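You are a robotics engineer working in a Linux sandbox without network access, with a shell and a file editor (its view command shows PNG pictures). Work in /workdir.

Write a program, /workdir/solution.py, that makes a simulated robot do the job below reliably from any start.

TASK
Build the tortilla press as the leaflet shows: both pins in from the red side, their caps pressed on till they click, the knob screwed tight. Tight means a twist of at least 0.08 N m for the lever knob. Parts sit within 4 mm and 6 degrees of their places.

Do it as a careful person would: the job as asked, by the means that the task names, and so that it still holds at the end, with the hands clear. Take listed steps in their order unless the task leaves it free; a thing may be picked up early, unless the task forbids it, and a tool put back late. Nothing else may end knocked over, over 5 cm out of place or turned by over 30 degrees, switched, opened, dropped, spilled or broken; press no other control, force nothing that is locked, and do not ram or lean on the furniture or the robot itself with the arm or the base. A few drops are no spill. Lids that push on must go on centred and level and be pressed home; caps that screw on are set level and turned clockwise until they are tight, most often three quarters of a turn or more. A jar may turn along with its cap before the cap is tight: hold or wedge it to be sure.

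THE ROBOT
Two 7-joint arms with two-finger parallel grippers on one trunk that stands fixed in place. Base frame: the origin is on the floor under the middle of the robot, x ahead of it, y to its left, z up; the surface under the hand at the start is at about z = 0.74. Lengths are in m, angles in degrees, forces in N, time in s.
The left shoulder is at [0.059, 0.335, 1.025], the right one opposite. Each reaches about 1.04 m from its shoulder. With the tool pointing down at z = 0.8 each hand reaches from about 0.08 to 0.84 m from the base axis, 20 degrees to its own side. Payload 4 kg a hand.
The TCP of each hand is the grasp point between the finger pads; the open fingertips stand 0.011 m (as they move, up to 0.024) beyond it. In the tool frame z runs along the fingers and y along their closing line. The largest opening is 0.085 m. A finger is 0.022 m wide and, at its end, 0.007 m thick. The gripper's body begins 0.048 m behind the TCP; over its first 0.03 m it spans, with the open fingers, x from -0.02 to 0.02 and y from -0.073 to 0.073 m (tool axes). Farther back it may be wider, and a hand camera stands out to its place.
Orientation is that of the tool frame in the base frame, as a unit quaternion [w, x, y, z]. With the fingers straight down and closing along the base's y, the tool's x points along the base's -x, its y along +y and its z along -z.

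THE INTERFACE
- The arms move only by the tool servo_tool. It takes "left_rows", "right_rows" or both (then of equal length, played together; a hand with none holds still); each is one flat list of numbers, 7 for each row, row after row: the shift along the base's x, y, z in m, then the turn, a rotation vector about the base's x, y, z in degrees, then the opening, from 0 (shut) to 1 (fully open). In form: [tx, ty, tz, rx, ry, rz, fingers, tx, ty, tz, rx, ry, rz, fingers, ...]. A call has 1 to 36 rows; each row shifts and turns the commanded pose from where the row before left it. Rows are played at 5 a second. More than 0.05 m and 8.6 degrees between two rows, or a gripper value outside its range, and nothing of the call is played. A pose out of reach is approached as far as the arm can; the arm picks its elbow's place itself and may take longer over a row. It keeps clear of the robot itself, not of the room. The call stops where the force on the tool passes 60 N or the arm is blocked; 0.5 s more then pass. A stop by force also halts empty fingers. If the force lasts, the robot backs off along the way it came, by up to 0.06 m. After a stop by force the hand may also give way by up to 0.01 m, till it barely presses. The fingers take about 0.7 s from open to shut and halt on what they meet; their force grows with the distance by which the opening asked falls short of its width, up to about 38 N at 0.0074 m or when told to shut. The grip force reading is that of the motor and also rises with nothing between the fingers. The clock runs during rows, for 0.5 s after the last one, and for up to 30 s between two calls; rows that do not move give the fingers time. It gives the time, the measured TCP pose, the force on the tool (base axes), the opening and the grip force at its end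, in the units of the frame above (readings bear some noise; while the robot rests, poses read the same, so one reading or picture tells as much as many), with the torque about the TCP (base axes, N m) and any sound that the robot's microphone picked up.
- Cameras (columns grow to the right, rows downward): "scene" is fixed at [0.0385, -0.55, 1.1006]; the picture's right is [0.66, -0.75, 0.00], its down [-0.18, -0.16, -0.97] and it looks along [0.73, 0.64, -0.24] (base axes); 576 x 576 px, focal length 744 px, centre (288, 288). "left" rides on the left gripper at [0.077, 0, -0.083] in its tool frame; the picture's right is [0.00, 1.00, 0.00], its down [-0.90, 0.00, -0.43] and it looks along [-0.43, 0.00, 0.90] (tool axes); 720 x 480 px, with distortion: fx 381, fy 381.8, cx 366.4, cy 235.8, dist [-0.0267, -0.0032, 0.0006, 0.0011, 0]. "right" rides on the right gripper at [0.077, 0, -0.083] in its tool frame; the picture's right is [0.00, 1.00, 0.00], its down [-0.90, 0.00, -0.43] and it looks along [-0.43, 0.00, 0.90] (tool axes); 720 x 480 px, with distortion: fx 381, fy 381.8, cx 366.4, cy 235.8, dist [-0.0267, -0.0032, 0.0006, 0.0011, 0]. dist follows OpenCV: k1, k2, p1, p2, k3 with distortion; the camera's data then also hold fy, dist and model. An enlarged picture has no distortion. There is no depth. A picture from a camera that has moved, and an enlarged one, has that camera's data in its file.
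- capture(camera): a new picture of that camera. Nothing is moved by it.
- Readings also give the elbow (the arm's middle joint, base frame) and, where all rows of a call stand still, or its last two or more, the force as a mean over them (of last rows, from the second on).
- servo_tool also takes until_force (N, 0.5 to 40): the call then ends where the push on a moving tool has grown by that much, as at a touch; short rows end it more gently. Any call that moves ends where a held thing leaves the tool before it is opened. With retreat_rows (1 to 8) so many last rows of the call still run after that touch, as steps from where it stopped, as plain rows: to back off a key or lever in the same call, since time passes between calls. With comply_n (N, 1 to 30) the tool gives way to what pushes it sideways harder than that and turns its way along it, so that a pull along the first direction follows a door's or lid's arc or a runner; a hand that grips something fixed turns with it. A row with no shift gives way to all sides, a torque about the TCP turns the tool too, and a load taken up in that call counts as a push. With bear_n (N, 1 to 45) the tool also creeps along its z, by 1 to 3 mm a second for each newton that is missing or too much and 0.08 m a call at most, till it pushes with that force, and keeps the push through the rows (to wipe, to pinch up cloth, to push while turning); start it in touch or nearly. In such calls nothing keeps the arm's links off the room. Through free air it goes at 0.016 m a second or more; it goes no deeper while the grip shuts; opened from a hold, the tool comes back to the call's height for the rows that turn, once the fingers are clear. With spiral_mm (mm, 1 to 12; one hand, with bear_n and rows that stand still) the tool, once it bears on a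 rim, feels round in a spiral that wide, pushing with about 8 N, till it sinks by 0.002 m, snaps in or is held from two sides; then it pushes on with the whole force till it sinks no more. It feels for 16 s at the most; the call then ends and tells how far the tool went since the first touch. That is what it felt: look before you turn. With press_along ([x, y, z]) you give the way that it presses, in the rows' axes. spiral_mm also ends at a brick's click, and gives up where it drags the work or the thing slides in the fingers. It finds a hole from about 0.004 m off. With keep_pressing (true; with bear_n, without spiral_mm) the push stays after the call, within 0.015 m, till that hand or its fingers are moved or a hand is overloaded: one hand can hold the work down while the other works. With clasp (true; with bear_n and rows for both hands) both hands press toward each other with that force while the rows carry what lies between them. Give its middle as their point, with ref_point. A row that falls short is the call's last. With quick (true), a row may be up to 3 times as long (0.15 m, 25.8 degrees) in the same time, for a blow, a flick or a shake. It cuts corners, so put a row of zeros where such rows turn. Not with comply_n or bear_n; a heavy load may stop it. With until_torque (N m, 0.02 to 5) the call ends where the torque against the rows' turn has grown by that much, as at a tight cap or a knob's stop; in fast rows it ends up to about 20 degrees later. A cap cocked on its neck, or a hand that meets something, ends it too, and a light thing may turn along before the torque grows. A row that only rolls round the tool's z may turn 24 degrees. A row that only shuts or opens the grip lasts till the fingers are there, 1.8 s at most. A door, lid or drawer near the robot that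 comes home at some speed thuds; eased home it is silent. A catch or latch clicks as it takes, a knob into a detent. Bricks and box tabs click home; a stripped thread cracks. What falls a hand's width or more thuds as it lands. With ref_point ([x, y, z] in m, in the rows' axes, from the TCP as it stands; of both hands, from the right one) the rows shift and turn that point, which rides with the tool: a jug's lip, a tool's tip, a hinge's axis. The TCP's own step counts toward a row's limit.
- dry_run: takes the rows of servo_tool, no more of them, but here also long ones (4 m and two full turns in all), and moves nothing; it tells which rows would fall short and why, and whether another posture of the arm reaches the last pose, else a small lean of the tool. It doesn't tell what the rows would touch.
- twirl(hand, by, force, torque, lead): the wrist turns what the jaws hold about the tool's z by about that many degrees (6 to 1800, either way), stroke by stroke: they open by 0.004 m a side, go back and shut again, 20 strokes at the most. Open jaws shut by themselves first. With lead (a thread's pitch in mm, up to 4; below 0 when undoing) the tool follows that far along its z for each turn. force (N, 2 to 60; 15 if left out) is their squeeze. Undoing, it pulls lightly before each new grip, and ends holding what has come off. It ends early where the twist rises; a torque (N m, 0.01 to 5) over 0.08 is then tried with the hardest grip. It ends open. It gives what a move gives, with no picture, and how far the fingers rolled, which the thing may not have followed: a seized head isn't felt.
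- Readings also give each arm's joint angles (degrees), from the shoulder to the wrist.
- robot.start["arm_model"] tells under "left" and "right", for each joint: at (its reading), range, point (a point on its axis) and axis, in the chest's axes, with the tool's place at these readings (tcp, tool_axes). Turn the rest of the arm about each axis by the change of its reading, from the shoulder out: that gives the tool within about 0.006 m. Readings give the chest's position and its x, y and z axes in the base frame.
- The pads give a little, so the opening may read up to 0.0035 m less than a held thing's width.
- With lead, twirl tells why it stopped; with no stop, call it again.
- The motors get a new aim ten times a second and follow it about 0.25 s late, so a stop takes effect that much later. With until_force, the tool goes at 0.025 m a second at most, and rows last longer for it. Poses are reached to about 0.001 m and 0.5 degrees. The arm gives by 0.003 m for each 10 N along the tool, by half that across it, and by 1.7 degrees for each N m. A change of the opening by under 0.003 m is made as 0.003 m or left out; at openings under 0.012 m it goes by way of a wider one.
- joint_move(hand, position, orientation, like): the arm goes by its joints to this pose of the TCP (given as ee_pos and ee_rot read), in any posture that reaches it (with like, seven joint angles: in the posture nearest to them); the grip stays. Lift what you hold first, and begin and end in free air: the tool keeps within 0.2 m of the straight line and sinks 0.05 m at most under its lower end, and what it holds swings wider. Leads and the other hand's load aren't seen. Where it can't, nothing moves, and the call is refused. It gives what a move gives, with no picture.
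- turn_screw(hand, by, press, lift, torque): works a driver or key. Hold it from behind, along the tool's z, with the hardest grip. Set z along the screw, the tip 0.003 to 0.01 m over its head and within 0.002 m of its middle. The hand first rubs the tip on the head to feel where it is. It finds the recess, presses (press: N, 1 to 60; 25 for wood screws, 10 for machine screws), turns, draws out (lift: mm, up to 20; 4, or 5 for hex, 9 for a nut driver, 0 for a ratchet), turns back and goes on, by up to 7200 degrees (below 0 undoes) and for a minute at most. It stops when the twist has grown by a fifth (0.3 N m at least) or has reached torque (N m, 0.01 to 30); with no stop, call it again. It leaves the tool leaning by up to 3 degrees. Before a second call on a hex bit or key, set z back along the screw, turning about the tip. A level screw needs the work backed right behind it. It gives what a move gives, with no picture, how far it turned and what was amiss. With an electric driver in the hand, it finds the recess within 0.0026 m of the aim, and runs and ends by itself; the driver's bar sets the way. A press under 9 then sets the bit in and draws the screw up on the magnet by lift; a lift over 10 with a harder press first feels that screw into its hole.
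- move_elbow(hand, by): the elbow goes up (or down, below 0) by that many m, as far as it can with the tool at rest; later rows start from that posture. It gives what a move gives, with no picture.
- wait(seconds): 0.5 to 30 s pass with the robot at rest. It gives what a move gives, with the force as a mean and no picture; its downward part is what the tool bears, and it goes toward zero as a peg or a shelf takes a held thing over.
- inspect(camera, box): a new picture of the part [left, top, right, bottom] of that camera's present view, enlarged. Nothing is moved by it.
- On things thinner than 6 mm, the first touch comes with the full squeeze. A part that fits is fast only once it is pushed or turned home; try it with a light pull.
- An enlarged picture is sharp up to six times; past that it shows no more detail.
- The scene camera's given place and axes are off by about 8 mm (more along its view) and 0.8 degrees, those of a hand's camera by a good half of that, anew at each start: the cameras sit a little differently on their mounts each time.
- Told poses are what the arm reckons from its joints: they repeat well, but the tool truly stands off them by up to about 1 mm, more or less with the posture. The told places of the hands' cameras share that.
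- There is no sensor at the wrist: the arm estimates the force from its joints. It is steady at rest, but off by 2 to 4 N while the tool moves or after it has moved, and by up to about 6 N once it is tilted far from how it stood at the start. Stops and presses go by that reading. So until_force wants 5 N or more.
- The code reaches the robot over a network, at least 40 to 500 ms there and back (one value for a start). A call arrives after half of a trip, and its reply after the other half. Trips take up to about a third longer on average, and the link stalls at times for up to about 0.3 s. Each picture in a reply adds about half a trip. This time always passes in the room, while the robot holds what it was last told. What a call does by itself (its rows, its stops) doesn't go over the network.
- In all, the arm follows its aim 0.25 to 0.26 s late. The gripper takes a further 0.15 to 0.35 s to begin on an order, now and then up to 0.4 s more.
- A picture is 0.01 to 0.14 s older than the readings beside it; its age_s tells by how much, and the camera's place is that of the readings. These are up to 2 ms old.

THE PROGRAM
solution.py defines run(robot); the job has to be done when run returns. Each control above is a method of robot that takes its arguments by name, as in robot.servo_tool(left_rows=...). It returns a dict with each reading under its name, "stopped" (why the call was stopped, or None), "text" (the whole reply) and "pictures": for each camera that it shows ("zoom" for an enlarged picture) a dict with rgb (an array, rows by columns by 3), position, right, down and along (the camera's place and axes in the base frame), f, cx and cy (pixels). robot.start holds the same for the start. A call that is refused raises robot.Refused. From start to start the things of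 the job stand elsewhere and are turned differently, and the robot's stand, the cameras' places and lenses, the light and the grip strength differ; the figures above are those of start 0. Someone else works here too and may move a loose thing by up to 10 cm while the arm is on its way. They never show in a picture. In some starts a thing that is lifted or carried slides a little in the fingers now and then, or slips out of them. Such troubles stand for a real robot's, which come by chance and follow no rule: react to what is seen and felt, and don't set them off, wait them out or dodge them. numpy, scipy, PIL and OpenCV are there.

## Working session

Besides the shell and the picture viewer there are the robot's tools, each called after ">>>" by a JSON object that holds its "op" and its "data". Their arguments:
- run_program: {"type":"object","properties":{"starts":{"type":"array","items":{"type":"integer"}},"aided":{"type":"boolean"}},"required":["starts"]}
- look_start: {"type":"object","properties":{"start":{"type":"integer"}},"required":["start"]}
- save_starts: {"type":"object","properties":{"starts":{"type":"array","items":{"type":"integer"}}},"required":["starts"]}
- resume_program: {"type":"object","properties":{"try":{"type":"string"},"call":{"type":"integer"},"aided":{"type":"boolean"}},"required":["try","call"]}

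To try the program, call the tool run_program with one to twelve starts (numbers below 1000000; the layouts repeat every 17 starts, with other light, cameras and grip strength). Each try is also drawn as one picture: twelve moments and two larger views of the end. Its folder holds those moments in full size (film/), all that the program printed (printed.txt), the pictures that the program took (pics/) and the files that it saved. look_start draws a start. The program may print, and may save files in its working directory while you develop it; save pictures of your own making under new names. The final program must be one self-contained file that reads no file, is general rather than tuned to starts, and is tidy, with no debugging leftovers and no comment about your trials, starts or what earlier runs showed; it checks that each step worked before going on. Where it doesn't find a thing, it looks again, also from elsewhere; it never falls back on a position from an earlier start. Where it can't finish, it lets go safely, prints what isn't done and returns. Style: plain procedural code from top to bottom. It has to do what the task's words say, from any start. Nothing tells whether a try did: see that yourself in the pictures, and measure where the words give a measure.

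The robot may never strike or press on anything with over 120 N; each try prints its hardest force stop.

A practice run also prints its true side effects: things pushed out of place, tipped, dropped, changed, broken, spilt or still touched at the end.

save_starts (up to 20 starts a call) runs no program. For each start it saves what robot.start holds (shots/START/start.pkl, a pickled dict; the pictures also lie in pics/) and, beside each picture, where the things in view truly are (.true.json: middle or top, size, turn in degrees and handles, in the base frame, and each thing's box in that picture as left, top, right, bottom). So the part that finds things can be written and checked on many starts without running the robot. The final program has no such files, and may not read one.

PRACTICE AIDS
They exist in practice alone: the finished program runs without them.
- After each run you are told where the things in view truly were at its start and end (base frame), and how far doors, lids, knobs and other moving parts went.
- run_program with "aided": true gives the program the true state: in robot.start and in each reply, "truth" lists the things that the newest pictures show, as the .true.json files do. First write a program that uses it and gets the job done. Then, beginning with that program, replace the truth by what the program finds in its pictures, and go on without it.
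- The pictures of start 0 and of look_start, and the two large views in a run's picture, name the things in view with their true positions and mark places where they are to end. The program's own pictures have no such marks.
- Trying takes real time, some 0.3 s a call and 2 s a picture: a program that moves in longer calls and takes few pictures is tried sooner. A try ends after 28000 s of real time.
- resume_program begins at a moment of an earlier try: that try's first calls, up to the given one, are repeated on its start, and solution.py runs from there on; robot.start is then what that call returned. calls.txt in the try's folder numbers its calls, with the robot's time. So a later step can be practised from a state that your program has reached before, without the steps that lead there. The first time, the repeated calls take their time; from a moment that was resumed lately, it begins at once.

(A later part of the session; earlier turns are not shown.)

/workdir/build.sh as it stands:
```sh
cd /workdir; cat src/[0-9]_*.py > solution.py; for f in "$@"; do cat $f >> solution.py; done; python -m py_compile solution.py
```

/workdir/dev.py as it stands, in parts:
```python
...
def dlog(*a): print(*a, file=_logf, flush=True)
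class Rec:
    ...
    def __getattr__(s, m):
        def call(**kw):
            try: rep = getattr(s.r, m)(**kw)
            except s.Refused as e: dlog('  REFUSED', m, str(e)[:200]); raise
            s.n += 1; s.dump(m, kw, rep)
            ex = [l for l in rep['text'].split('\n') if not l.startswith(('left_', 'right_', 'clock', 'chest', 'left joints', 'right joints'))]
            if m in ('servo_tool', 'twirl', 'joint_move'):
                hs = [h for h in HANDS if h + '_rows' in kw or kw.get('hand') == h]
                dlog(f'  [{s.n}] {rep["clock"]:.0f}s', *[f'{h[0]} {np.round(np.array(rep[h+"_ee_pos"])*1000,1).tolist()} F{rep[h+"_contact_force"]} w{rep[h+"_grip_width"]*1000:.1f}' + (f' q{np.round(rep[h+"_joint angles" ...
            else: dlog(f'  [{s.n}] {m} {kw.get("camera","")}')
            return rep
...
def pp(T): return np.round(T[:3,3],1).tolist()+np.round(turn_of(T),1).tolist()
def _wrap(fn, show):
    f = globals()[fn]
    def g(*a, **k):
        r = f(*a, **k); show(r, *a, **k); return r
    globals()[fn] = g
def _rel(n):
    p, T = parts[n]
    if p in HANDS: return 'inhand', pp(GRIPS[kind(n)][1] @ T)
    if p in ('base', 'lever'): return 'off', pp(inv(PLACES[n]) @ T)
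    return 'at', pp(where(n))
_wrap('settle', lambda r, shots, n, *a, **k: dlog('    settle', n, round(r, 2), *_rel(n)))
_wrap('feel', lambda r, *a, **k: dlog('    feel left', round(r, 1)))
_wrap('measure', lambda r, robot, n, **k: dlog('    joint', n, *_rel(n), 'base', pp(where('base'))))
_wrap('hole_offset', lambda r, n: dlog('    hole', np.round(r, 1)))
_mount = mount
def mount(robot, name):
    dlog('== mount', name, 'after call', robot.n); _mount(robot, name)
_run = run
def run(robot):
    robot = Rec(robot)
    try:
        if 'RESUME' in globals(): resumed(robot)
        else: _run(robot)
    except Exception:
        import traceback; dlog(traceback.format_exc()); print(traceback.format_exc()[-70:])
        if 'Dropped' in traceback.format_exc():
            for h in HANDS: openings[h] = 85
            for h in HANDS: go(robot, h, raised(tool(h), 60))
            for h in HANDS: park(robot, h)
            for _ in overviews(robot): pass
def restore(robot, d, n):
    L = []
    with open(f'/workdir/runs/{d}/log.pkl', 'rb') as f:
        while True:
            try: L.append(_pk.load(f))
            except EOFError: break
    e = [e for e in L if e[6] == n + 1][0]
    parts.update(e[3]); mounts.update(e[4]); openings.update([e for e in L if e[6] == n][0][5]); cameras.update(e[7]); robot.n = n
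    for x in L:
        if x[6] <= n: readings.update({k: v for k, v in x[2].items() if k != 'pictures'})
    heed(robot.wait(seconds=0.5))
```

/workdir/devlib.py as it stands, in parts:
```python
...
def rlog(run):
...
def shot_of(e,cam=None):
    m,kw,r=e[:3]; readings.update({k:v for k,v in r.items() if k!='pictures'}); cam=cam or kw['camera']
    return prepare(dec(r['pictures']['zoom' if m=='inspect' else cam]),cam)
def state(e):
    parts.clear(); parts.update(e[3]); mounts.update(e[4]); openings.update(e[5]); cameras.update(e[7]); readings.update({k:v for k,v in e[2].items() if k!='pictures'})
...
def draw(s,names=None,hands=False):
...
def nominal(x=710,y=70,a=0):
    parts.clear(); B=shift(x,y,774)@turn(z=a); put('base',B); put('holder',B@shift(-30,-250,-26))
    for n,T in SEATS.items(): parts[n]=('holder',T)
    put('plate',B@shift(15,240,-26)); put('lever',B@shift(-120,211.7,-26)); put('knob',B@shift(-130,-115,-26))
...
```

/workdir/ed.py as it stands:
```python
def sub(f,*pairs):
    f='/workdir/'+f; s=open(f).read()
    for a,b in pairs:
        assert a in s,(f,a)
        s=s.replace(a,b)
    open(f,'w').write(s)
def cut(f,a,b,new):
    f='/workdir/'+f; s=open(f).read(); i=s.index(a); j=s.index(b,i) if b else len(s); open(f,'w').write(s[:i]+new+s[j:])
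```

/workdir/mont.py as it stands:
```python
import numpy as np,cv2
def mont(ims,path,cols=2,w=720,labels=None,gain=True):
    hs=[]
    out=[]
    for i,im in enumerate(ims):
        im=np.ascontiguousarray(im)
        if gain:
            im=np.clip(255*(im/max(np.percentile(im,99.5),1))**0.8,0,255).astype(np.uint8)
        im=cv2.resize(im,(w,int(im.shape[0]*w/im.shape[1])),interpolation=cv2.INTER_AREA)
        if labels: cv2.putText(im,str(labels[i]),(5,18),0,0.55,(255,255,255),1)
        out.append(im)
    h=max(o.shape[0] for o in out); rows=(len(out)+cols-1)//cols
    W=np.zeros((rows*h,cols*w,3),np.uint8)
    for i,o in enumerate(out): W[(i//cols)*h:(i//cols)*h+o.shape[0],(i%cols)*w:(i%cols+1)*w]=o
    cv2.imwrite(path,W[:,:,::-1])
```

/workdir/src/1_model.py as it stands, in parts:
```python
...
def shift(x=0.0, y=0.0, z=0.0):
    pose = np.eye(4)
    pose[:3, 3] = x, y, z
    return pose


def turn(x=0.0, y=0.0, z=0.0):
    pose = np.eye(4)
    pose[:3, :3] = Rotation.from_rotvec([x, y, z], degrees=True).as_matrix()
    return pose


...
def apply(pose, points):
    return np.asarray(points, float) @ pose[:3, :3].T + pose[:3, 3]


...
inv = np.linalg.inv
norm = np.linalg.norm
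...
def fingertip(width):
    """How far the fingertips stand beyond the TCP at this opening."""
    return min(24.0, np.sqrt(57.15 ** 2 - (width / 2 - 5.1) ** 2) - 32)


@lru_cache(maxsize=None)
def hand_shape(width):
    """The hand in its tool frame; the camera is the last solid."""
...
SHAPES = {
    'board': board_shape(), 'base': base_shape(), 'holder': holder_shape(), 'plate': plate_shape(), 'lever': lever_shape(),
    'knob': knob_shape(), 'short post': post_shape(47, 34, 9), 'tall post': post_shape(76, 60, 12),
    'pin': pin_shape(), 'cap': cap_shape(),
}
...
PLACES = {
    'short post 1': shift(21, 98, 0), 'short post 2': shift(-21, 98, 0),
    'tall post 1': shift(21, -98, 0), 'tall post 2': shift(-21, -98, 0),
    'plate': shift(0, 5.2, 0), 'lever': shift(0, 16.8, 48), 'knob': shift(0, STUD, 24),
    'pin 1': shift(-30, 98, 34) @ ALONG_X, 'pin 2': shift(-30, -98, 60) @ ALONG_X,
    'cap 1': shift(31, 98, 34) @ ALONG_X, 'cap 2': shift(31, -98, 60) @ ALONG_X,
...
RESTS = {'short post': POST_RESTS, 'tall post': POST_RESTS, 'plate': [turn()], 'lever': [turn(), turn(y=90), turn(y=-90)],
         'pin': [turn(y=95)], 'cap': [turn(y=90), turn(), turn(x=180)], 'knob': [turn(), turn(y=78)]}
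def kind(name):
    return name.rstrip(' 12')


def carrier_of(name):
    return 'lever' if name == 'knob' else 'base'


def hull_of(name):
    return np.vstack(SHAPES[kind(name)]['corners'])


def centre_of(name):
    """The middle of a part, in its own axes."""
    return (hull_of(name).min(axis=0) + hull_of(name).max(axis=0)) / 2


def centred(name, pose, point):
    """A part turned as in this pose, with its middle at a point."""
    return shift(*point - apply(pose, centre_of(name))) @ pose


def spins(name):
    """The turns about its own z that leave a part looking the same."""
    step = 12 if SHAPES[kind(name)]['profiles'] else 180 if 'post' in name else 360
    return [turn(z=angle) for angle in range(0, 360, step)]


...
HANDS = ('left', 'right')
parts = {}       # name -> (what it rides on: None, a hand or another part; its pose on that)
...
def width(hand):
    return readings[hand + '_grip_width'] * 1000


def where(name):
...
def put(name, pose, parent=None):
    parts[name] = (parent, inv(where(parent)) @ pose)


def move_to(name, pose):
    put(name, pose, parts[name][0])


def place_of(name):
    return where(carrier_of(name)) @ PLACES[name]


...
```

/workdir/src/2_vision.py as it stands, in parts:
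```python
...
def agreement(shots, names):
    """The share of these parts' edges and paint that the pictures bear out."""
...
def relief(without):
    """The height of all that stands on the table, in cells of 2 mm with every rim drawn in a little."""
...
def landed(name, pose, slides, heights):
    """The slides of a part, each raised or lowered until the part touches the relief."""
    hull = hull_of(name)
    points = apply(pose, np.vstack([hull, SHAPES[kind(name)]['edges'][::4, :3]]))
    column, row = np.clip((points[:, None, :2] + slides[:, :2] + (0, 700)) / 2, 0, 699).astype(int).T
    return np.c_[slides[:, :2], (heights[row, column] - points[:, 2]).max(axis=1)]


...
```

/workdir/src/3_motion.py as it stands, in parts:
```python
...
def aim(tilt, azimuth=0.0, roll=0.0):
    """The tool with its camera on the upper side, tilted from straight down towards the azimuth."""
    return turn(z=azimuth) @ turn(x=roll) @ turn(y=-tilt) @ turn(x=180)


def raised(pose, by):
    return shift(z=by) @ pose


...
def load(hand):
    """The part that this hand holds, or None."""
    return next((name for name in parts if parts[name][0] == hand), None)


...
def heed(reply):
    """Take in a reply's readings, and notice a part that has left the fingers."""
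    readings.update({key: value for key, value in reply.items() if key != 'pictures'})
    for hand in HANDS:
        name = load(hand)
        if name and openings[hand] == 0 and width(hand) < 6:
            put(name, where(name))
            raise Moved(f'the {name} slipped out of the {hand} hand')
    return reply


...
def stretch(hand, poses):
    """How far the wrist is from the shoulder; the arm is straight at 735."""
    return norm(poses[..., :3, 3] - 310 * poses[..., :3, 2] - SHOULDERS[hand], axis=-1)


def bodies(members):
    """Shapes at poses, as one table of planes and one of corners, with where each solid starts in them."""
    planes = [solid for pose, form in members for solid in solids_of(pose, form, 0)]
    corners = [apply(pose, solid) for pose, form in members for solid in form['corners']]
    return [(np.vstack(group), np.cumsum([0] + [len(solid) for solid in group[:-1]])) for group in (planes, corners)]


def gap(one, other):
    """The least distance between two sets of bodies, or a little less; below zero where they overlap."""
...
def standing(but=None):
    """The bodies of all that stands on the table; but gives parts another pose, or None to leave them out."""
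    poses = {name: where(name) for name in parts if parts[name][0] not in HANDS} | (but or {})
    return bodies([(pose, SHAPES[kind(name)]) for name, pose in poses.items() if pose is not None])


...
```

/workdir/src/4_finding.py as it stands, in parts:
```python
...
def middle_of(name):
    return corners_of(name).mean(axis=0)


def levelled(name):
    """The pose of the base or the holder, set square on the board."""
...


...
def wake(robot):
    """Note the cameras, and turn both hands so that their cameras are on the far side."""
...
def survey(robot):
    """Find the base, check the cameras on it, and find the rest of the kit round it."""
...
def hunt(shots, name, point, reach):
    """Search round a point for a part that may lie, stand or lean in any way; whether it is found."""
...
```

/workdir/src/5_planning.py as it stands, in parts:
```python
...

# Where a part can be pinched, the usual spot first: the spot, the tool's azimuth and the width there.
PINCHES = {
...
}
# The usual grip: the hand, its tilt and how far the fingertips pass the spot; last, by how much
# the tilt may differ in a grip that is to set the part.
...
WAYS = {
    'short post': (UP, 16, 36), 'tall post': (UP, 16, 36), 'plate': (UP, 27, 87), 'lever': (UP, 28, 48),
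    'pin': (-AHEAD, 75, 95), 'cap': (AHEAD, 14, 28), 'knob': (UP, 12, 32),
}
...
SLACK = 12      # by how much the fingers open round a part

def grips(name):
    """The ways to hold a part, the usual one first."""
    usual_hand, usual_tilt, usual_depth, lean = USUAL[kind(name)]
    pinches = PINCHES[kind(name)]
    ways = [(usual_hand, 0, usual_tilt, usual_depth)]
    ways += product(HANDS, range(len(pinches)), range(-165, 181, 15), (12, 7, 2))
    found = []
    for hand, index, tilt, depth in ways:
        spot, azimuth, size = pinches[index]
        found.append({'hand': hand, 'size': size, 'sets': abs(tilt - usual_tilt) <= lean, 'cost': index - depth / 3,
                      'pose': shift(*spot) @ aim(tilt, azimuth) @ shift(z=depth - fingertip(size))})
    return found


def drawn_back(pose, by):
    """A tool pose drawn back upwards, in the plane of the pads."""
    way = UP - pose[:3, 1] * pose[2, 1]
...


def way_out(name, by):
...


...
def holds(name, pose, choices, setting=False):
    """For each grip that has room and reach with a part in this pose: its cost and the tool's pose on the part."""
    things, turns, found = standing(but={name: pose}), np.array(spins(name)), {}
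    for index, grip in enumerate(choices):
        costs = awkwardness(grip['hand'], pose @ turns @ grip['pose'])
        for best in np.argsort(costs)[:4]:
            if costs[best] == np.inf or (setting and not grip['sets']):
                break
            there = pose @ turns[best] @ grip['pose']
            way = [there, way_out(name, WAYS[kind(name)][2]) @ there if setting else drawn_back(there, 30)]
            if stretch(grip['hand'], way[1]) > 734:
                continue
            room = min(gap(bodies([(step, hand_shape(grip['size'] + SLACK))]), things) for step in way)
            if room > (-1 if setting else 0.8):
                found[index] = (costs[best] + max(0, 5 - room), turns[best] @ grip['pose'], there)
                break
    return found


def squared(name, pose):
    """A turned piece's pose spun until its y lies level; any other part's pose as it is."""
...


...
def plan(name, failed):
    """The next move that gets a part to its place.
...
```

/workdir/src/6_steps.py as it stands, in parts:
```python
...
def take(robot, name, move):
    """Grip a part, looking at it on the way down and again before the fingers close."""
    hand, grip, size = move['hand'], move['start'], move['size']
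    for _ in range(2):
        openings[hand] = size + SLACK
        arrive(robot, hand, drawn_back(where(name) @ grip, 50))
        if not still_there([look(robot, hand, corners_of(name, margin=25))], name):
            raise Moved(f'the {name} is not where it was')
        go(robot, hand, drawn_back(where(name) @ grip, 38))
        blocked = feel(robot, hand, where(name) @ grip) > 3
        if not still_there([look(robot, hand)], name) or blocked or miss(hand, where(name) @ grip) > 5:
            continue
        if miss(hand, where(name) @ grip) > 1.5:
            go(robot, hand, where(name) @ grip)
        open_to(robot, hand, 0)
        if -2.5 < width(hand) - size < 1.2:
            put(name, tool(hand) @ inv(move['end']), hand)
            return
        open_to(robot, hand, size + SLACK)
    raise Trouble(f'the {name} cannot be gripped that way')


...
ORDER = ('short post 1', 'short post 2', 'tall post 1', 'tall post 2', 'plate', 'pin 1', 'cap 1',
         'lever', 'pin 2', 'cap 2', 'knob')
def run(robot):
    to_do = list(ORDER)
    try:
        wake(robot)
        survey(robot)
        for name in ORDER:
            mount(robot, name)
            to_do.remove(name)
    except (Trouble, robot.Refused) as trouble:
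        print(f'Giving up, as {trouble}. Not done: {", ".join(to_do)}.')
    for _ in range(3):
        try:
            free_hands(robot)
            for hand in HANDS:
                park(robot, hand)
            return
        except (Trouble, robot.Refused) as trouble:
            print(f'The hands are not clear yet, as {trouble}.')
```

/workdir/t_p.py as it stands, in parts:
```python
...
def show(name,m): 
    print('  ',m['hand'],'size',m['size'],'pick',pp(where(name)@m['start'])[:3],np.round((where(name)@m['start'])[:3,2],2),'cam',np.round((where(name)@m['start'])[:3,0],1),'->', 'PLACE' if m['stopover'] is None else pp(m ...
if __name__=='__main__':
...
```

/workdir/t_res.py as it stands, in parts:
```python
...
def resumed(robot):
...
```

```bash
cd /workdir && cat > t_p2.py <<'E'
from t_p import *
rng=np.random.default_rng(int(sys.argv[2]) if len(sys.argv)>2 else 0)
for name in sys.argv[1].split(','):
  for trial in range(8):
    nominal(710,70,0); put('board',levelled('base')@shift(z=-26))
    for n in ORDER[:ORDER.index(name)]: put(n,place_of(n),carrier_of(n))
    a,b=middle_of(name),apply(place_of(name),centre_of(name)); put(name,where(name)); H=relief(name); things=standing({name:None})
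    while True:
        p=a+(b-a)*rng.random()+rng.normal(0,30,3); r=rng.integers(len(RESTS[kind(name)]))
        pose=centred(name,turn(z=rng.random()*360 if name not in('plate','lever') else rng.normal(0,15))@RESTS[kind(name)][r],p)
        pose=shift(*landed(name,pose,np.zeros((1,3)),H)[0])@pose
        c=apply(pose,centre_of(name)); low=apply(pose,hull_of(name))[:,2].min()
        if gap(bodies([(raised(pose,1),SHAPES[kind(name)])]),things)>0 and abs(H[int((c[1]+700)/2),int(c[0]/2)]-low)<2: break
    put(name,pose); print(name,'rest',r,np.round(c),'axis',np.round(pose[:3,2],1))
    for k in range(4):
        t=time.time(); move_to(name,squared(name,where(name)))
        try: m=plan(name,[])
        except Trouble as e: print('   FAIL',e,round(time.time()-t)); break
        print('  ',round(time.time()-t,1),end=''); show(name,m)
        if m['stopover'] is None: break
        put(name,m['stopover'])
E
(timeout 550 python t_p2.py "short post 1,tall post 2,plate" > a.txt 2>&1 &) ; timeout 550 python t_p2.py "pin 1,cap 1,knob" > b.txt 2>&1; cat a.txt b.txt | cut -c1-190
```

```text
short post 1 rest 0 [745.  79. 783.] axis [ 0.9 -0.5  0. ]
   8.6   left size 32 pick [754.9, 72.9, 804.3] [ 0.22 -0.13 -0.97] cam [ 0.8 -0.5  0.3] -> [685.0, 85.5, 783.0, 69.3, 69.3, -69.3] [-0.   -0.26 -0.97] [-0.  -1.   0.3]
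   0.4   right size 32 pick [685.0, 41.5, 802.1] [-0.    0.5  -0.87] cam [-0.  -0.9 -0.5] -> PLACE [ 0.87 -0.   -0.5 ] [0.5 0.  0.9]
short post 1 rest 2 [779.  30. 806.] axis [0. 0. 1.]
   0.4   left size 32 pick [776.3, 35.2, 833.4] [ 0.2  -0.46 -0.87] cam [ 0.3 -0.8  0.5] -> PLACE [ 0.5  -0.   -0.87] [0.9 0.  0.5]
short post 1 rest 0 [766.  63. 783.] axis [0.7 0.7 0. ]
   8.4   right size 32 pick [770.4, 67.2, 802.1] [ 0.36  0.35 -0.87] cam [0.6 0.6 0.5] -> [685.0, 54.5, 783.0, -69.3, 69.3, 69.3] [ 0.    0.5  -0.87] [0.  0.9 0.5]
   0.4   left size 32 pick [685.0, 98.5, 802.1] [ 0.   -0.5  -0.87] cam [ 0.   0.9 -0.5] -> PLACE [ 0.87 -0.   -0.5 ] [0.5 0.  0.9]
short post 1 rest 1 [758.  97. 790.] axis [-0.1 -1.   0. ]
   0.3   right size 18 pick [753.7, 64.1, 805.6] [ 0.08  0.7  -0.71] cam [0.1 0.7 0.7] -> PLACE [ 0.    0.71 -0.71] [-0.  -0.7 -0.7]
short post 1 rest 2 [753.  44. 806.] axis [0. 0. 1.]
   0.0   right size 32 pick [748.1, 38.5, 832.5] [ 0.41  0.46 -0.79] cam [0.5 0.6 0.6] -> PLACE [ 0.62 -0.   -0.79] [0.8 0.  0.6]
short post 1 rest 2 [751.  96. 806.] axis [0. 0. 1.]
   0.0   right size 32 pick [744.3, 98.6, 832.5] [ 0.56 -0.25 -0.79] cam [ 0.7 -0.3  0.6] -> PLACE [ 0.62 -0.   -0.79] [0.8 0.  0.6]
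short post 1 rest 2 [725.  22. 806.] axis [0. 0. 1.]
   0.4   left size 32 pick [723.1, 24.7, 834.6] [ 0.14 -0.22 -0.97] cam [ 0.5 -0.8  0.3] -> PLACE [ 0.26 -0.   -0.97] [1.  0.  0.3]
short post 1 rest 0 [751.  30. 783.] axis [ 0.5 -0.9  0. ]
   8.5   left size 32 pick [757.3, 20.2, 804.3] [ 0.13 -0.22 -0.97] cam [ 0.5 -0.8  0.3] -> [685.0, 85.5, 783.0, 69.3, 69.3, -69.3] [-0.   -0.26 -0.97] [-0.  -1.   0.3]
   0.4   right size 32 pick [685.0, 41.5, 802.1] [-0.    0.5  -0.87] cam [-0.  -0.9 -0.5] -> PLACE [ 0.87 -0.   -0.5 ] [0.5 0.  0.9]
tall post 2 rest 2 [ 732. -162.  812.] axis [0. 0. 1.]
   0.0   right size 32 pick [728.3, -158.9, 854.9] [ 0.35 -0.24 -0.91] cam [ 0.7 -0.5  0.4] -> PLACE [ 0.42 -0.   -0.91] [0.9 0.  0.4]
tall post 2 rest 0 [ 770. -189.  775.] axis [-0.5 -0.9  0. ]
   0.4   right size 32 pick [749.8, -226.7, 794.1] [ 0.24  0.44 -0.87] cam [0.4 0.8 0.5] -> PLACE [ 0.87  0.   -0.5 ] [-0.5  0.  -0.9]
tall post 2 rest 1 [ 757. -155.  782.] axis [-0.4 -0.9  0. ]
   0.3   right size 18 pick [738.4, -193.3, 801.1] [ 0.22  0.45 -0.87] cam [0.4 0.8 0.5] -> PLACE [ 0.    0.87 -0.5 ] [-0.  -0.5 -0.9]
tall post 2 rest 2 [ 751. -178.  812.] axis [0. 0. 1.]
   0.0   right size 32 pick [745.6, -177.5, 854.9] [ 0.42 -0.05 -0.91] cam [ 0.9 -0.1  0.4] -> PLACE [ 0.42 -0.   -0.91] [0.9 0.  0.4]
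tall post 2 rest 1 [ 732. -138.  782.] axis [0.4 0.9 0. ]
   6.4   right size 18 pick [740.0, -116.0, 796.7] [ 0.18  0.47 -0.87] cam [0.3 0.8 0.5] -> [685.0, 40.0, 790.0, 0.0, 127.3, 127.3] [ 0.    0.5  -0.87] [-0.   0.9  0.5]
   0.4   left size 18 pick [685.0, 113.0, 809.1] [ 0.   -0.5  -0.87] cam [ 0.   0.9 -0.5] -> PLACE [-0.   -0.87 -0.5 ] [-0.  -0.5  0.9]
tall post 2 rest 1 [670. -22. 790.] axis [ 0.2 -1.   0. ]
   0.4   right size 18 pick [678.5, -68.7, 805.6] [-0.13  0.7  -0.71] cam [ 0.1 -0.7 -0.7] -> PLACE [ 0.    0.71 -0.71] [0.  0.7 0.7]
tall post 2 rest 2 [702. -81. 794.] axis [0. 0. 1.]
   0.0   right size 32 pick [697.7, -83.4, 836.9] [ 0.39  0.17 -0.91] cam [0.8 0.4 0.4] -> PLACE [ 0.42 -0.   -0.91] [0.9 0.  0.4]
tall post 2 rest 0 [ 722. -175.  775.] axis [-0.9 -0.4  0. ]
   0.3   right size 32 pick [682.4, -190.5, 794.1] [ 0.46  0.19 -0.87] cam [0.8 0.3 0.5] -> PLACE [ 0.87  0.   -0.5 ] [-0.5  0.  -0.9]
plate rest 0 [758. 328. 772.] axis [0. 0. 1.]
   0.0   left size 22 pick [755.3, 318.8, 797.7] [-0.06 -0.2  -0.98] cam [-0.3 -0.9  0.2] -> PLACE [-0.   -0.21 -0.98] [ 0.  -1.   0.2]
plate rest 0 [742. 320. 772.] axis [0. 0. 1.]
   0.0   left size 22 pick [743.7, 310.9, 797.7] [ 0.03 -0.21 -0.98] cam [ 0.1 -1.   0.2] -> PLACE [-0.   -0.21 -0.98] [ 0.  -1.   0.2]
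plate rest 0 [713. 323. 772.] axis [0. 0. 1.]
   0.0   left size 22 pick [714.1, 313.4, 797.7] [ 0.02 -0.21 -0.98] cam [ 0.1 -1.   0.2] -> PLACE [-0.   -0.21 -0.98] [ 0.  -1.   0.2]
plate rest 0 [730. 335. 772.] axis [0. 0. 1.]
   0.0   left size 22 pick [727.2, 325.9, 797.7] [-0.07 -0.19 -0.98] cam [-0.3 -0.9  0.2] -> PLACE [-0.   -0.21 -0.98] [ 0.  -1.   0.2]
plate rest 0 [737. 308. 772.] axis [0. 0. 1.]
   0.0   left size 22 pick [737.1, 298.7, 797.7] [ 0.01 -0.21 -0.98] cam [ 0.  -1.   0.2] -> PLACE [-0.   -0.21 -0.98] [ 0.  -1.   0.2]
plate rest 0 [707. 335. 772.] axis [0. 0. 1.]
   0.0   left size 22 pick [706.5, 326.1, 797.7] [-0.01 -0.21 -0.98] cam [-0.  -1.   0.2] -> PLACE [-0.   -0.21 -0.98] [ 0.  -1.   0.2]
plate rest 0 [708. 334. 772.] axis [0. 0. 1.]
   0.0   left size 22 pick [707.1, 324.3, 797.7] [-0.03 -0.21 -0.98] cam [-0.1 -1.   0.2] -> PLACE [-0.   -0.21 -0.98] [ 0.  -1.   0.2]
plate rest 0 [735. 294. 772.] axis [0. 0. 1.]
   0.0   left size 22 pick [734.8, 284.4, 797.7] [-0.01 -0.21 -0.98] cam [-0.1 -1.   0.2] -> PLACE [-0.   -0.21 -0.98] [ 0.  -1.   0.2]
pin 1 rest 0 [670.  82. 801.] axis [ 0.4 -0.9 -0.1]
   0.7   left size 20 pick [649.6, 131.5, 825.0] [ 0.16 -0.39 -0.91] cam [ 0.4 -0.8  0.4] -> PLACE [ 0.5  -0.   -0.87] [0.9 0.  0.5]
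pin 1 rest 0 [ 654. -133.  759.] axis [-0.7 -0.7 -0.1]
   0.6   left size 20 pick [677.9, -105.8, 783.9] [ 0.2  -0.1  -0.97] cam [-0.7 -0.7 -0.1] -> PLACE [ 0. -0. -1.] [1. 0. 0.]
pin 1 rest 0 [653. 106. 801.] axis [-0.5  0.9 -0.1]
   0.7   left size 20 pick [667.3, 73.6, 825.9] [ 0.22  0.03 -0.97] cam [-0.5  0.9 -0.1] -> PLACE [ 0. -0. -1.] [1. 0. 0.]
pin 1 rest 0 [646. 110. 801.] axis [-0.1 -1.  -0.1]
   0.6   left size 20 pick [646.6, 152.6, 826.5] [ 0.22  0.06 -0.97] cam [-0.1 -1.  -0.1] -> PLACE [ 0. -0. -1.] [1. 0. 0.]
pin 1 rest 0 [684.  39. 801.] axis [ 0.  -1.  -0.1]
   FAIL no grip is found for the pin 1 1
pin 1 rest 0 [582.  19. 755.] axis [-0.4  0.9 -0.1]
   FAIL no grip is found for the pin 1 1
pin 1 rest 0 [659.  86. 801.] axis [ 0.4 -0.9 -0.1]
   0.0   right size 20 pick [634.7, 131.0, 821.4] [ 0.47 -0.19 -0.86] cam [ 0.2 -0.9  0.3] -> PLACE [ 0.42 -0.   -0.91] [0.9 0.  0.4]
pin 1 rest 0 [652. 111. 801.] axis [ 0.9  0.5 -0.1]
   0.0   right size 20 pick [608.8, 84.6, 822.8] [ 0.29  0.18 -0.94] cam [0.8 0.5 0.3] -> PLACE [ 0.42 -0.   -0.91] [0.9 0.  0.4]
cap 1 rest 2 [ 623. -106.  761.] axis [ 0.  0. -1.]
   FAIL no grip is found for the cap 1 27
cap 1 rest 1 [762. 112. 803.] axis [0. 0. 1.]
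   26.3   right size 20 pick [746.1, 112.1, 827.8] [ 0.71  0.   -0.71] cam [-0.7  0.  -0.7] -> [691.4, 316.4, 758.0, 100.8, 41.8, -100.8] [ 0.5   0.5  -0.71] [0.5 0.5 0.7]
   0.8   left size 20 pick [682.5, 307.5, 779.3] [-0.18 -0.18 -0.97] cam [-0.7 -0.7  0.3] -> PLACE [ 0.26 -0.   -0.97] [1.  0.  0.3]
cap 1 rest 1 [689. 180. 830.] axis [0. 0. 1.]
   26.3   left size 20 pick [683.0, 162.3, 850.2] [ 0.27  0.82 -0.5 ] cam [-0.2 -0.5 -0.9] -> [685.0, 301.0, 758.0, -69.3, 69.3, 69.3] [-0.   -0.5  -0.87] [-0.  -0.9  0.5]
   0.8   left size 20 pick [685.0, 313.5, 779.3] [ 0.    0.26 -0.97] cam [0.  1.  0.3] -> PLACE [ 0.26 -0.   -0.97] [1.  0.  0.3]
cap 1 rest 0 [672.  64. 804.] axis [-0.5  0.9  0. ]
   28.1   right size 20 pick [663.6, 69.8, 825.5] [ 0.18  0.1  -0.98] cam [-0.5  0.9  0. ] -> [581.0, 90.0, 758.0, 0.0, 90.0, 0.0] [ 0. -0. -1.] [1. 0. 0.]
   0.0   right size 20 pick [591.7, 90.0, 778.7] [ 0.34 -0.   -0.94] cam [0.9 0.  0.3] -> PLACE [ 0.34  0.38 -0.86] [ 0.9 -0.1  0.3]
cap 1 rest 1 [769. 142. 803.] axis [0. 0. 1.]
   26.2   right size 20 pick [753.8, 141.5, 827.8] [ 0.71  0.   -0.71] cam [-0.7  0.  -0.7] -> [691.4, 316.4, 758.0, 100.8, 41.8, -100.8] [ 0.5   0.5  -0.71] [0.5 0.5 0.7]
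   0.6   left size 20 pick [682.5, 307.5, 779.3] [-0.18 -0.18 -0.97] cam [-0.7 -0.7  0.3] -> PLACE [ 0.26 -0.   -0.97] [1.  0.  0.3]
cap 1 rest 1 [ 630. -208.  761.] axis [0. 0. 1.]
   25.1   right size 20 pick [625.6, -193.6, 785.8] [ 0.22 -0.67 -0.71] cam [-0.2  0.7 -0.7] -> [691.4, 316.4, 758.0, 100.8, 41.8, -100.8] [ 0.5   0.5  -0.71] [0.5 0.5 0.7]
   0.6   left size 20 pick [682.5, 307.5, 779.3] [-0.18 -0.18 -0.97] cam [-0.7 -0.7  0.3] -> PLACE [ 0.26 -0.   -0.97] [1.  0.  0.3]
cap 1 rest 2 [682.  80. 803.] axis [ 0.  0. -1.]
   FAIL no grip is found for the cap 1 26
cap 1 rest 2 [ 684. -114.  761.] axis [-0. -0. -1.]
   FAIL no grip is found for the cap 1 26
knob rest 0 [655. 127. 812.] axis [0. 0. 1.]
   0.0   left size 31 pick [654.6, 127.0, 825.0] [-0. -0. -1.] cam [ 0.8 -0.6  0. ] -> PLACE [-0. -0. -1.] [ 0.7 -0.7  0. ]
knob rest 1 [595.  26. 763.] axis [ 0.5 -0.9  0.2]
   5.7   left size 31 pick [597.7, 13.1, 784.7] [ 0.01  0.36 -0.93] cam [ 0.6 -0.8 -0.3] -> [590.0, 90.0, 748.0, 0.0, 0.0, 135.0] [ 0.61 -0.61 -0.5 ] [ 0.4 -0.4  0.9]
   0.0   left size 31 pick [590.0, 90.0, 779.0] [-0. -0. -1.] cam [ 0.9 -0.4  0. ] -> PLACE [-0. -0. -1.] [ 0.7 -0.7  0. ]
knob rest 1 [678. 128. 809.] axis [-0.7 -0.7  0.2]
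   FAIL no grip is found for the knob 0
knob rest 0 [675.  89. 812.] axis [0. 0. 1.]
   5.6   right size 31 pick [671.3, 87.7, 834.4] [ 0.24  0.11 -0.97] cam [0.9 0.4 0.3] -> [590.0, 90.0, 748.0, 0.0, 0.0, 135.0] [ 0.2   0.16 -0.97] [0.8 0.6 0.3]
   0.0   left size 31 pick [590.0, 90.0, 779.0] [-0. -0. -1.] cam [ 0.9 -0.4  0. ] -> PLACE [-0. -0. -1.] [ 0.7 -0.7  0. ]
knob rest 1 [613.  78. 763.] axis [-0.3 -0.9  0.2]
   FAIL no grip is found for the knob 0
knob rest 0 [647.  50. 812.] axis [0. 0. 1.]
   0.0   left size 31 pick [647.3, 50.0, 825.0] [-0. -0. -1.] cam [ 0.7 -0.7  0. ] -> PLACE [-0. -0. -1.] [ 0.7 -0.7  0. ]
knob rest 0 [652.  87. 812.] axis [0. 0. 1.]
   0.0   left size 31 pick [652.2, 86.9, 825.0] [-0. -0. -1.] cam [ 0.8 -0.6  0. ] -> PLACE [-0. -0. -1.] [ 0.7 -0.7  0. ]
knob rest 1 [669.  41. 809.] axis [0.3 0.9 0.2]
   FAIL no grip is found for the knob 0
```

```bash
cd /workdir && python - <<'E'
from ed import *
cut('src/5_planning.py','# Where a part can be pinched','# The usual grip','''# Where a part can be pinched, the usual spot first: the spot, along which of its axes, and the width there.
ACROSS_X, ACROSS_Y, ACROSS_Z = turn(z=-90), turn(), turn(x=90)
POST_SIDES = ((ACROSS_Y, 32), (ACROSS_X, 18))
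PINCHES = {
    'short post': [((0, 0, z), *side) for side in POST_SIDES for z in (33, 22)] + [((0, 0, 15.5), ACROSS_Z, 63)],
    'tall post': [((0, 0, z), *side) for side in POST_SIDES for z in (62, 48, 25)],
    'plate': [((0, y, 38), ACROSS_X, 22) for y in (4.5, -20, 30)],
    'lever': [((0, y, 12), ACROSS_X, 22) for y in (-50, 0, 40)],
    'pin': [((0, 0, z), ACROSS_Y, size) for z, size in ((-13.7, 20), (-7, 20), (20, 7), (45, 7))],
    'cap': [((0, 0, z), ACROSS_Y, 20) for z in (18.2, 12, 5)] + [((4, 0, 9), ACROSS_Z, 18)],
    'knob': [((0, 0, 24), ACROSS_Y, 31), ((3, 0, 18), ACROSS_Z, 36)],
}
''')
sub('src/5_planning.py',
("spot, azimuth, size = pinches[index]","spot, across, size = pinches[index]"),
("found.append({'hand': hand, 'size': size, 'sets': abs(tilt - usual_tilt) <= lean, 'cost': index - depth / 3,\n                      'pose': shift(*spot) @ aim(tilt, azimuth) @ shift(z=depth - fingertip(size))})",
 "sets = abs(tilt - usual_tilt) <= lean and across is not ACROSS_Z\n        found.append({'hand': hand, 'size': size, 'sets': sets, 'cost': index - depth / 3,\n                      'pose': shift(*spot) @ across @ aim(tilt) @ shift(z=depth - fingertip(size))})"),
("(12, 7, 2))","(12, 6, 1))"),
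("def grips(name):","@lru_cache(maxsize=None)\ndef grips(name):"),
("things, turns, found = standing(but={name: pose}), np.array(spins(name)), {}","far = {other: None for other in parts if other != 'board' and norm(middle_of(other) - pose[:3, 3]) > 260}\n    things, turns, found = standing(but={**far, name: pose}), np.array(spins(name)), {}"),
("np.argsort(costs)[:4]","np.argsort(costs)[:6]"),
("""            way = [there, way_out(name, WAYS[kind(name)][2]) @ there if setting else drawn_back(there, 30)]
            if stretch(grip['hand'], way[1]) > 734:
                continue
            room = min(gap(bodies([(step, hand_shape(grip['size'] + SLACK))]), things) for step in way)
            if room > (-1 if setting else 0.8):
""","""            before = way_out(name, WAYS[kind(name)][2]) @ there if setting else drawn_back(there, 30)
            form, least = hand_shape(grip['size'] + SLACK), -1 if setting else 0.8
            room = gap(bodies([(there, form)]), things)
            if room > least and stretch(grip['hand'], before) < 734 and gap(bodies([(before, form)]), things) > least:
"""))
sub('src/3_motion.py',("width(hand) < 6:","width(hand) < 2.5:"))
sub('src/6_steps.py',("-2.5 < width(hand) - size < 1.2","-2.5 < width(hand) - size < 1.4"))
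E
(timeout 560 python t_p2.py "short post 1,tall post 2,pin 1,knob" 1 > a.txt 2>&1 &) ; timeout 560 python t_p2.py "cap 1" > b.txt 2>&1; cat a.txt b.txt | cut -c1-150 | grep -v "^   0.[0-9] .*PLACE"
```

```text
short post 1 rest 0 [780.  32. 783.] axis [-0.9  0.5  0. ]
short post 1 rest 0 [757. 128. 783.] axis [ 0. -1.  0.]
   6.9   left size 32 pick [757.1, 116.0, 805.2] [ 0.01 -0.26 -0.97] cam [ 0.  -1.   0.3] -> [685.0, 85.5, 783.0, 69.3, 69.3, -69.3] [-0.   -0.26 -0.9
short post 1 rest 0 [732.  25. 783.] axis [0.7 0.7 0. ]
   6.9   right size 32 pick [735.5, 30.0, 802.9] [ 0.33  0.37 -0.87] cam [0.6 0.6 0.5] -> [685.0, 54.5, 783.0, -69.3, 69.3, 69.3] [ 0.    0.5  -0.87] 
short post 1 rest 1 [737. -18. 790.] axis [1.  0.2 0. ]
   7.0   right size 18 pick [745.1, -16.0, 805.6] [ 0.49  0.09 -0.87] cam [0.9 0.2 0.5] -> [685.0, 54.5, 790.0, 0.0, 127.3, 127.3] [-0.    0.5  -0.87]
short post 1 rest 1 [779. -19. 790.] axis [-1.  -0.2  0. ]
short post 1 rest 2 [769.  73. 806.] axis [0. 0. 1.]
short post 1 rest 1 [712.  41. 790.] axis [-0.8 -0.5  0. ]
short post 1 rest 1 [758.  23. 790.] axis [-0.9  0.4  0. ]
tall post 2 rest 2 [672. -45. 820.] axis [0. 0. 1.]
tall post 2 rest 0 [ 672. -126.  761.] axis [0.2 1.  0. ]
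   FAIL no grip is found for the tall post 2 0
tall post 2 rest 0 [ 725. -143.  775.] axis [ 0.8 -0.6  0. ]
   7.3   left size 32 pick [740.9, -155.7, 794.9] [ 0.39 -0.31 -0.87] cam [ 0.7 -0.5  0.5] -> [685.0, 100.0, 783.0, 69.3, 69.3, -69.3] [-0.   -0.5  -0
tall post 2 rest 1 [ 732. -125.  782.] axis [-0.5 -0.9  0. ]
tall post 2 rest 2 [692. -73. 794.] axis [0. 0. 1.]
tall post 2 rest 1 [ 728. -126.  782.] axis [1.  0.1 0. ]
   7.7   right size 18 pick [750.6, -124.3, 797.6] [ 0.5   0.04 -0.87] cam [0.9 0.1 0.5] -> [685.0, 40.0, 790.0, 0.0, 127.3, 127.3] [-0.    0.5  -0.87
tall post 2 rest 2 [ 679. -156.  798.] axis [0. 0. 1.]
tall post 2 rest 2 [ 727. -202.  812.] axis [0. 0. 1.]
pin 1 rest 0 [652. 102. 801.] axis [-0.   1.  -0.1]
pin 1 rest 0 [673.  82. 801.] axis [ 0.5  0.9 -0.1]
pin 1 rest 0 [ 645. -108.  759.] axis [-0.1  1.  -0.1]
pin 1 rest 0 [582. -82. 755.] axis [ 0.9  0.4 -0.1]
pin 1 rest 0 [655.  37. 801.] axis [-0.1  1.  -0.1]
pin 1 rest 0 [598.  13. 755.] axis [ 0.5 -0.9 -0.1]
pin 1 rest 0 [ 641. -138.  759.] axis [-0.5 -0.9 -0.1]
pin 1 rest 0 [672.  98. 801.] axis [-0.3  0.9 -0.1]
   5.0   left size 7 pick [669.6, 88.4, 824.5] [ 0.22 -0.02 -0.97] cam [ 0.3 -0.9  0.1] -> [568.5, 68.5, 757.9, -37.1, 89.6, 34.0] [-0.06 -0.06 -1.  ]
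knob rest 0 [709. 152. 864.] axis [0. 0. 1.]
knob rest 0 [610. -17. 766.] axis [0. 0. 1.]
knob rest 0 [578.   6. 766.] axis [0. 0. 1.]
knob rest 1 [672.  27. 809.] axis [ 1.  -0.2  0.2]
   9.3   left size 31 pick [668.0, 28.5, 830.6] [ 0.44 -0.1  -0.89] cam [ 0.9 -0.2  0.5] -> [672.6, 322.4, 759.2, 30.5, 73.7, -37.7] [ 0.32 -0.32 -0.8
   9.5   left size 31 pick [693.1, 301.9, 781.3] [-0.22  0.22 -0.95] cam [ 0.7 -0.7 -0.3] -> [590.0, 90.0, 748.0, 0.0, 0.0, 135.0] [ 0.61 -0.61 -0.5 ]
knob rest 0 [583.  56. 766.] axis [0. 0. 1.]
knob rest 0 [598.  19. 766.] axis [0. 0. 1.]
knob rest 0 [742.  97. 812.] axis [0. 0. 1.]
   FAIL no grip is found for the knob 0
knob rest 1 [578. -24. 763.] axis [ 0.5 -0.9  0.2]
   8.7   right size 31 pick [583.3, -34.4, 781.3] [-0.14  0.27 -0.95] cam [ 0.4 -0.8 -0.3] -> [590.0, 90.0, 748.0, 0.0, 0.0, 135.0] [ 0.67  0.55 -0.5 
cap 1 rest 0 [686.  39. 804.] axis [ 0.9 -0.5  0. ]
   FAIL no grip is found for the cap 1 1
cap 1 rest 2 [ 515. -246.  749.] axis [-0. -0. -1.]
   16.0   right size 20 pick [516.6, -230.3, 769.3] [-0.07 -0.7  -0.71] cam [ 0.1  0.7 -0.7] -> [581.0, 90.0, 758.0, 0.0, 90.0, 0.0] [ 0.71 -0.   -0.7
cap 1 rest 0 [686.  12. 804.] axis [0.7 0.7 0. ]
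   FAIL no grip is found for the cap 1 1
cap 1 rest 1 [706.  60. 831.] axis [0. 0. 1.]
   16.7   left size 20 pick [692.6, 75.2, 851.7] [ 0.58 -0.64 -0.5 ] cam [ 0.3 -0.4  0.9] -> [691.4, 316.4, 758.0, 100.8, 41.8, -100.8] [ 0.35  0.35 -
cap 1 rest 2 [710.  65. 831.] axis [-0. -0. -1.]
cap 1 rest 2 [606. -49. 757.] axis [ 0.  0. -1.]
   17.4   left size 20 pick [601.2, -48.3, 778.4] [ 0.25 -0.05 -0.97] cam [ 0.9 -0.2  0.3] -> [590.0, 90.0, 766.0, 127.3, 127.3, 0.0] [ 0.19 -0.17 -0.
   17.6   left size 20 pick [581.9, 75.9, 777.3] [ 0.35  0.61 -0.71] cam [-0.4 -0.6 -0.7] -> [581.0, 90.0, 758.0, 0.0, 90.0, 0.0] [ 0.71 -0.   -0.71] 
cap 1 rest 0 [640. -37. 784.] axis [ 0.5 -0.9  0. ]
   1.0   left size 20 pick [637.3, -42.2, 805.7] [ 0.3  -0.13 -0.94] cam [ 0.4 -0.9  0.3] -> PLACE [ 0.26 -0.   -0.97] [1.  0.  0.3]
cap 1 rest 0 [678.  81. 804.] axis [-0.5  0.9  0. ]
   17.2   left size 18 pick [668.0, 74.5, 825.1] [ 0.31  0.18 -0.93] cam [0.8 0.5 0.4] -> [581.0, 90.0, 758.0, 0.0, 90.0, 0.0] [ 0.   -0.16 -0.99] [-0
```

```bash
cd /workdir && python - <<'E'
from ed import *
cut('dev.py','def _rel(n):','def restore(','''def _rel(n):
    p, T = parts[n]
    if p in HANDS: return 'inhand', pp(_seat.get(n, np.eye(4)) @ T)
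    if p in ('base', 'lever'): return 'off', pp(inv(PLACES[n]) @ T)
    return 'at', pp(where(n))
_seat = {}
def _plan(r, n, failed):
    _seat[n] = r['end']
    dlog('    plan', n, r['hand'], r['size'], 'pick', pp(where(n) @ r['start'])[:3], 'z', np.round((where(n) @ r['start'])[:3, 2], 2), 'to', 'PLACE' if r['stopover'] is None else pp(r['stopover']),
         'z', np.round(((place_of(n) if r['stopover'] is None else r['stopover']) @ r['end'])[:3, 2], 2))
_wrap('plan', _plan)
_wrap('settle', lambda r, shots, n, *a, **k: dlog('    settle', n, round(r, 2), *_rel(n)))
_wrap('feel', lambda r, *a, **k: dlog('    feel left', round(r, 1)))
_wrap('hunt', lambda r, shots, n, p, reach: dlog('    hunt', n, reach, r, 'cpu', round(_tm.process_time())))
_wrap('is_done', lambda r, n, t: dlog('    is_done', n, r))
_wrap('measure', lambda r, robot, n, **k: dlog('    joint', n, *_rel(n), 'base', pp(where('base'))))
_print = print
def print(*a, **k):
    if 'file' in k: return _print(*a, **k)
    dlog('!!', *a)
    if 'Giving' in a[0]: _print(a[0][:110])
_mount = mount
def mount(robot, name):
    dlog('== mount', name, 'after call', robot.n)
    robot.left_to_go = None
    if name in globals().get('DROPS', ()) and robot.dice.random() < DROPS[name]:
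        robot.left_to_go = 10 + robot.dice.random() * (norm(middle_of(name) - apply(place_of(name), centre_of(name))) + 100)
    _mount(robot, name)
_run = run
def run(robot):
    robot = Rec(robot)
    robot.dice = np.random.default_rng(int(abs(robot.start['left_ee_pos'][0]) * 1e4 + robot.start['pictures']['left']['rgb'].sum() % 9973))
    robot.left_to_go = None
    try:
        if 'RESUME' in globals(): resumed(robot)
        else: _run(robot)
    except Exception:
        import traceback; dlog(traceback.format_exc()); _print(traceback.format_exc()[-90:])
    dlog('== end', robot.n, 'cpu', round(_tm.process_time()))
''')
sub('dev.py',("""            try: rep = getattr(s.r, m)(**kw)
""","""            hand = next((h for h in HANDS if load(h) and h + '_rows' in kw), None)
            if m == 'servo_tool' and hand and s.left_to_go is not None and len(kw) == 1:
                rows = np.reshape(kw[hand + '_rows'], (-1, 7)); gone = np.cumsum(norm(rows[:, :3], axis=1)) * 1000
                if gone[-1] < s.left_to_go: s.left_to_go -= gone[-1]
                else:
                    k = int(np.argmax(gone >= s.left_to_go)); s.left_to_go = None
                    rows[k:, 6] = (width(hand) + 8) / 85; rows = np.vstack([rows[:k + 3], [[0] * 6 + [rows[-1, 6]]] * 2])[:36]
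                    dlog('  INJECTED DROP'); s.r.servo_tool(**{hand + '_rows': rows.ravel().tolist()})
                    kw = {hand + '_rows': [0.0] * 7}
            try: rep = getattr(s.r, m)(**kw)
"""),
("[e[:150] for e in ex]","[e[:150] for e in ex if not e.startswith(('truth','true'))]"))
sub('src/6_steps.py',("""        wake(robot)
        survey(robot)
""","""        wake(robot)
        survey(robot)
"""))
E
echo "DROPS = {n: 0.3 for n in ORDER}" > drops.py
sh build.sh dev.py; cat > t_h.py <<'E'
from devlib import *
L=rlog('019_start1'); by={e[6]:e for e in L}
state(by[118]); name='tall post 2'
shots=[shot_of(by[n]) for n in (119,122,125)]
print(pp(where(name)))
t=time.time(); print(hunt(shots,name,np.r_[middle_of(name)[:2],770],0),time.time()-t,pp(where(name)),agreement(shots,[name]))
mont([draw(s,[name]) for s in shots],'pics/m0.png',cols=3,w=640,gain=False)
E
python t_h.py
```

```text
[710.3, -67.4, 880.8, 0.0, -0.5, 0.0]
True 6.682047605514526 [732.8, -116.9, 781.2, -1.0, -0.5, -178.8] 0.9004739336492891
```

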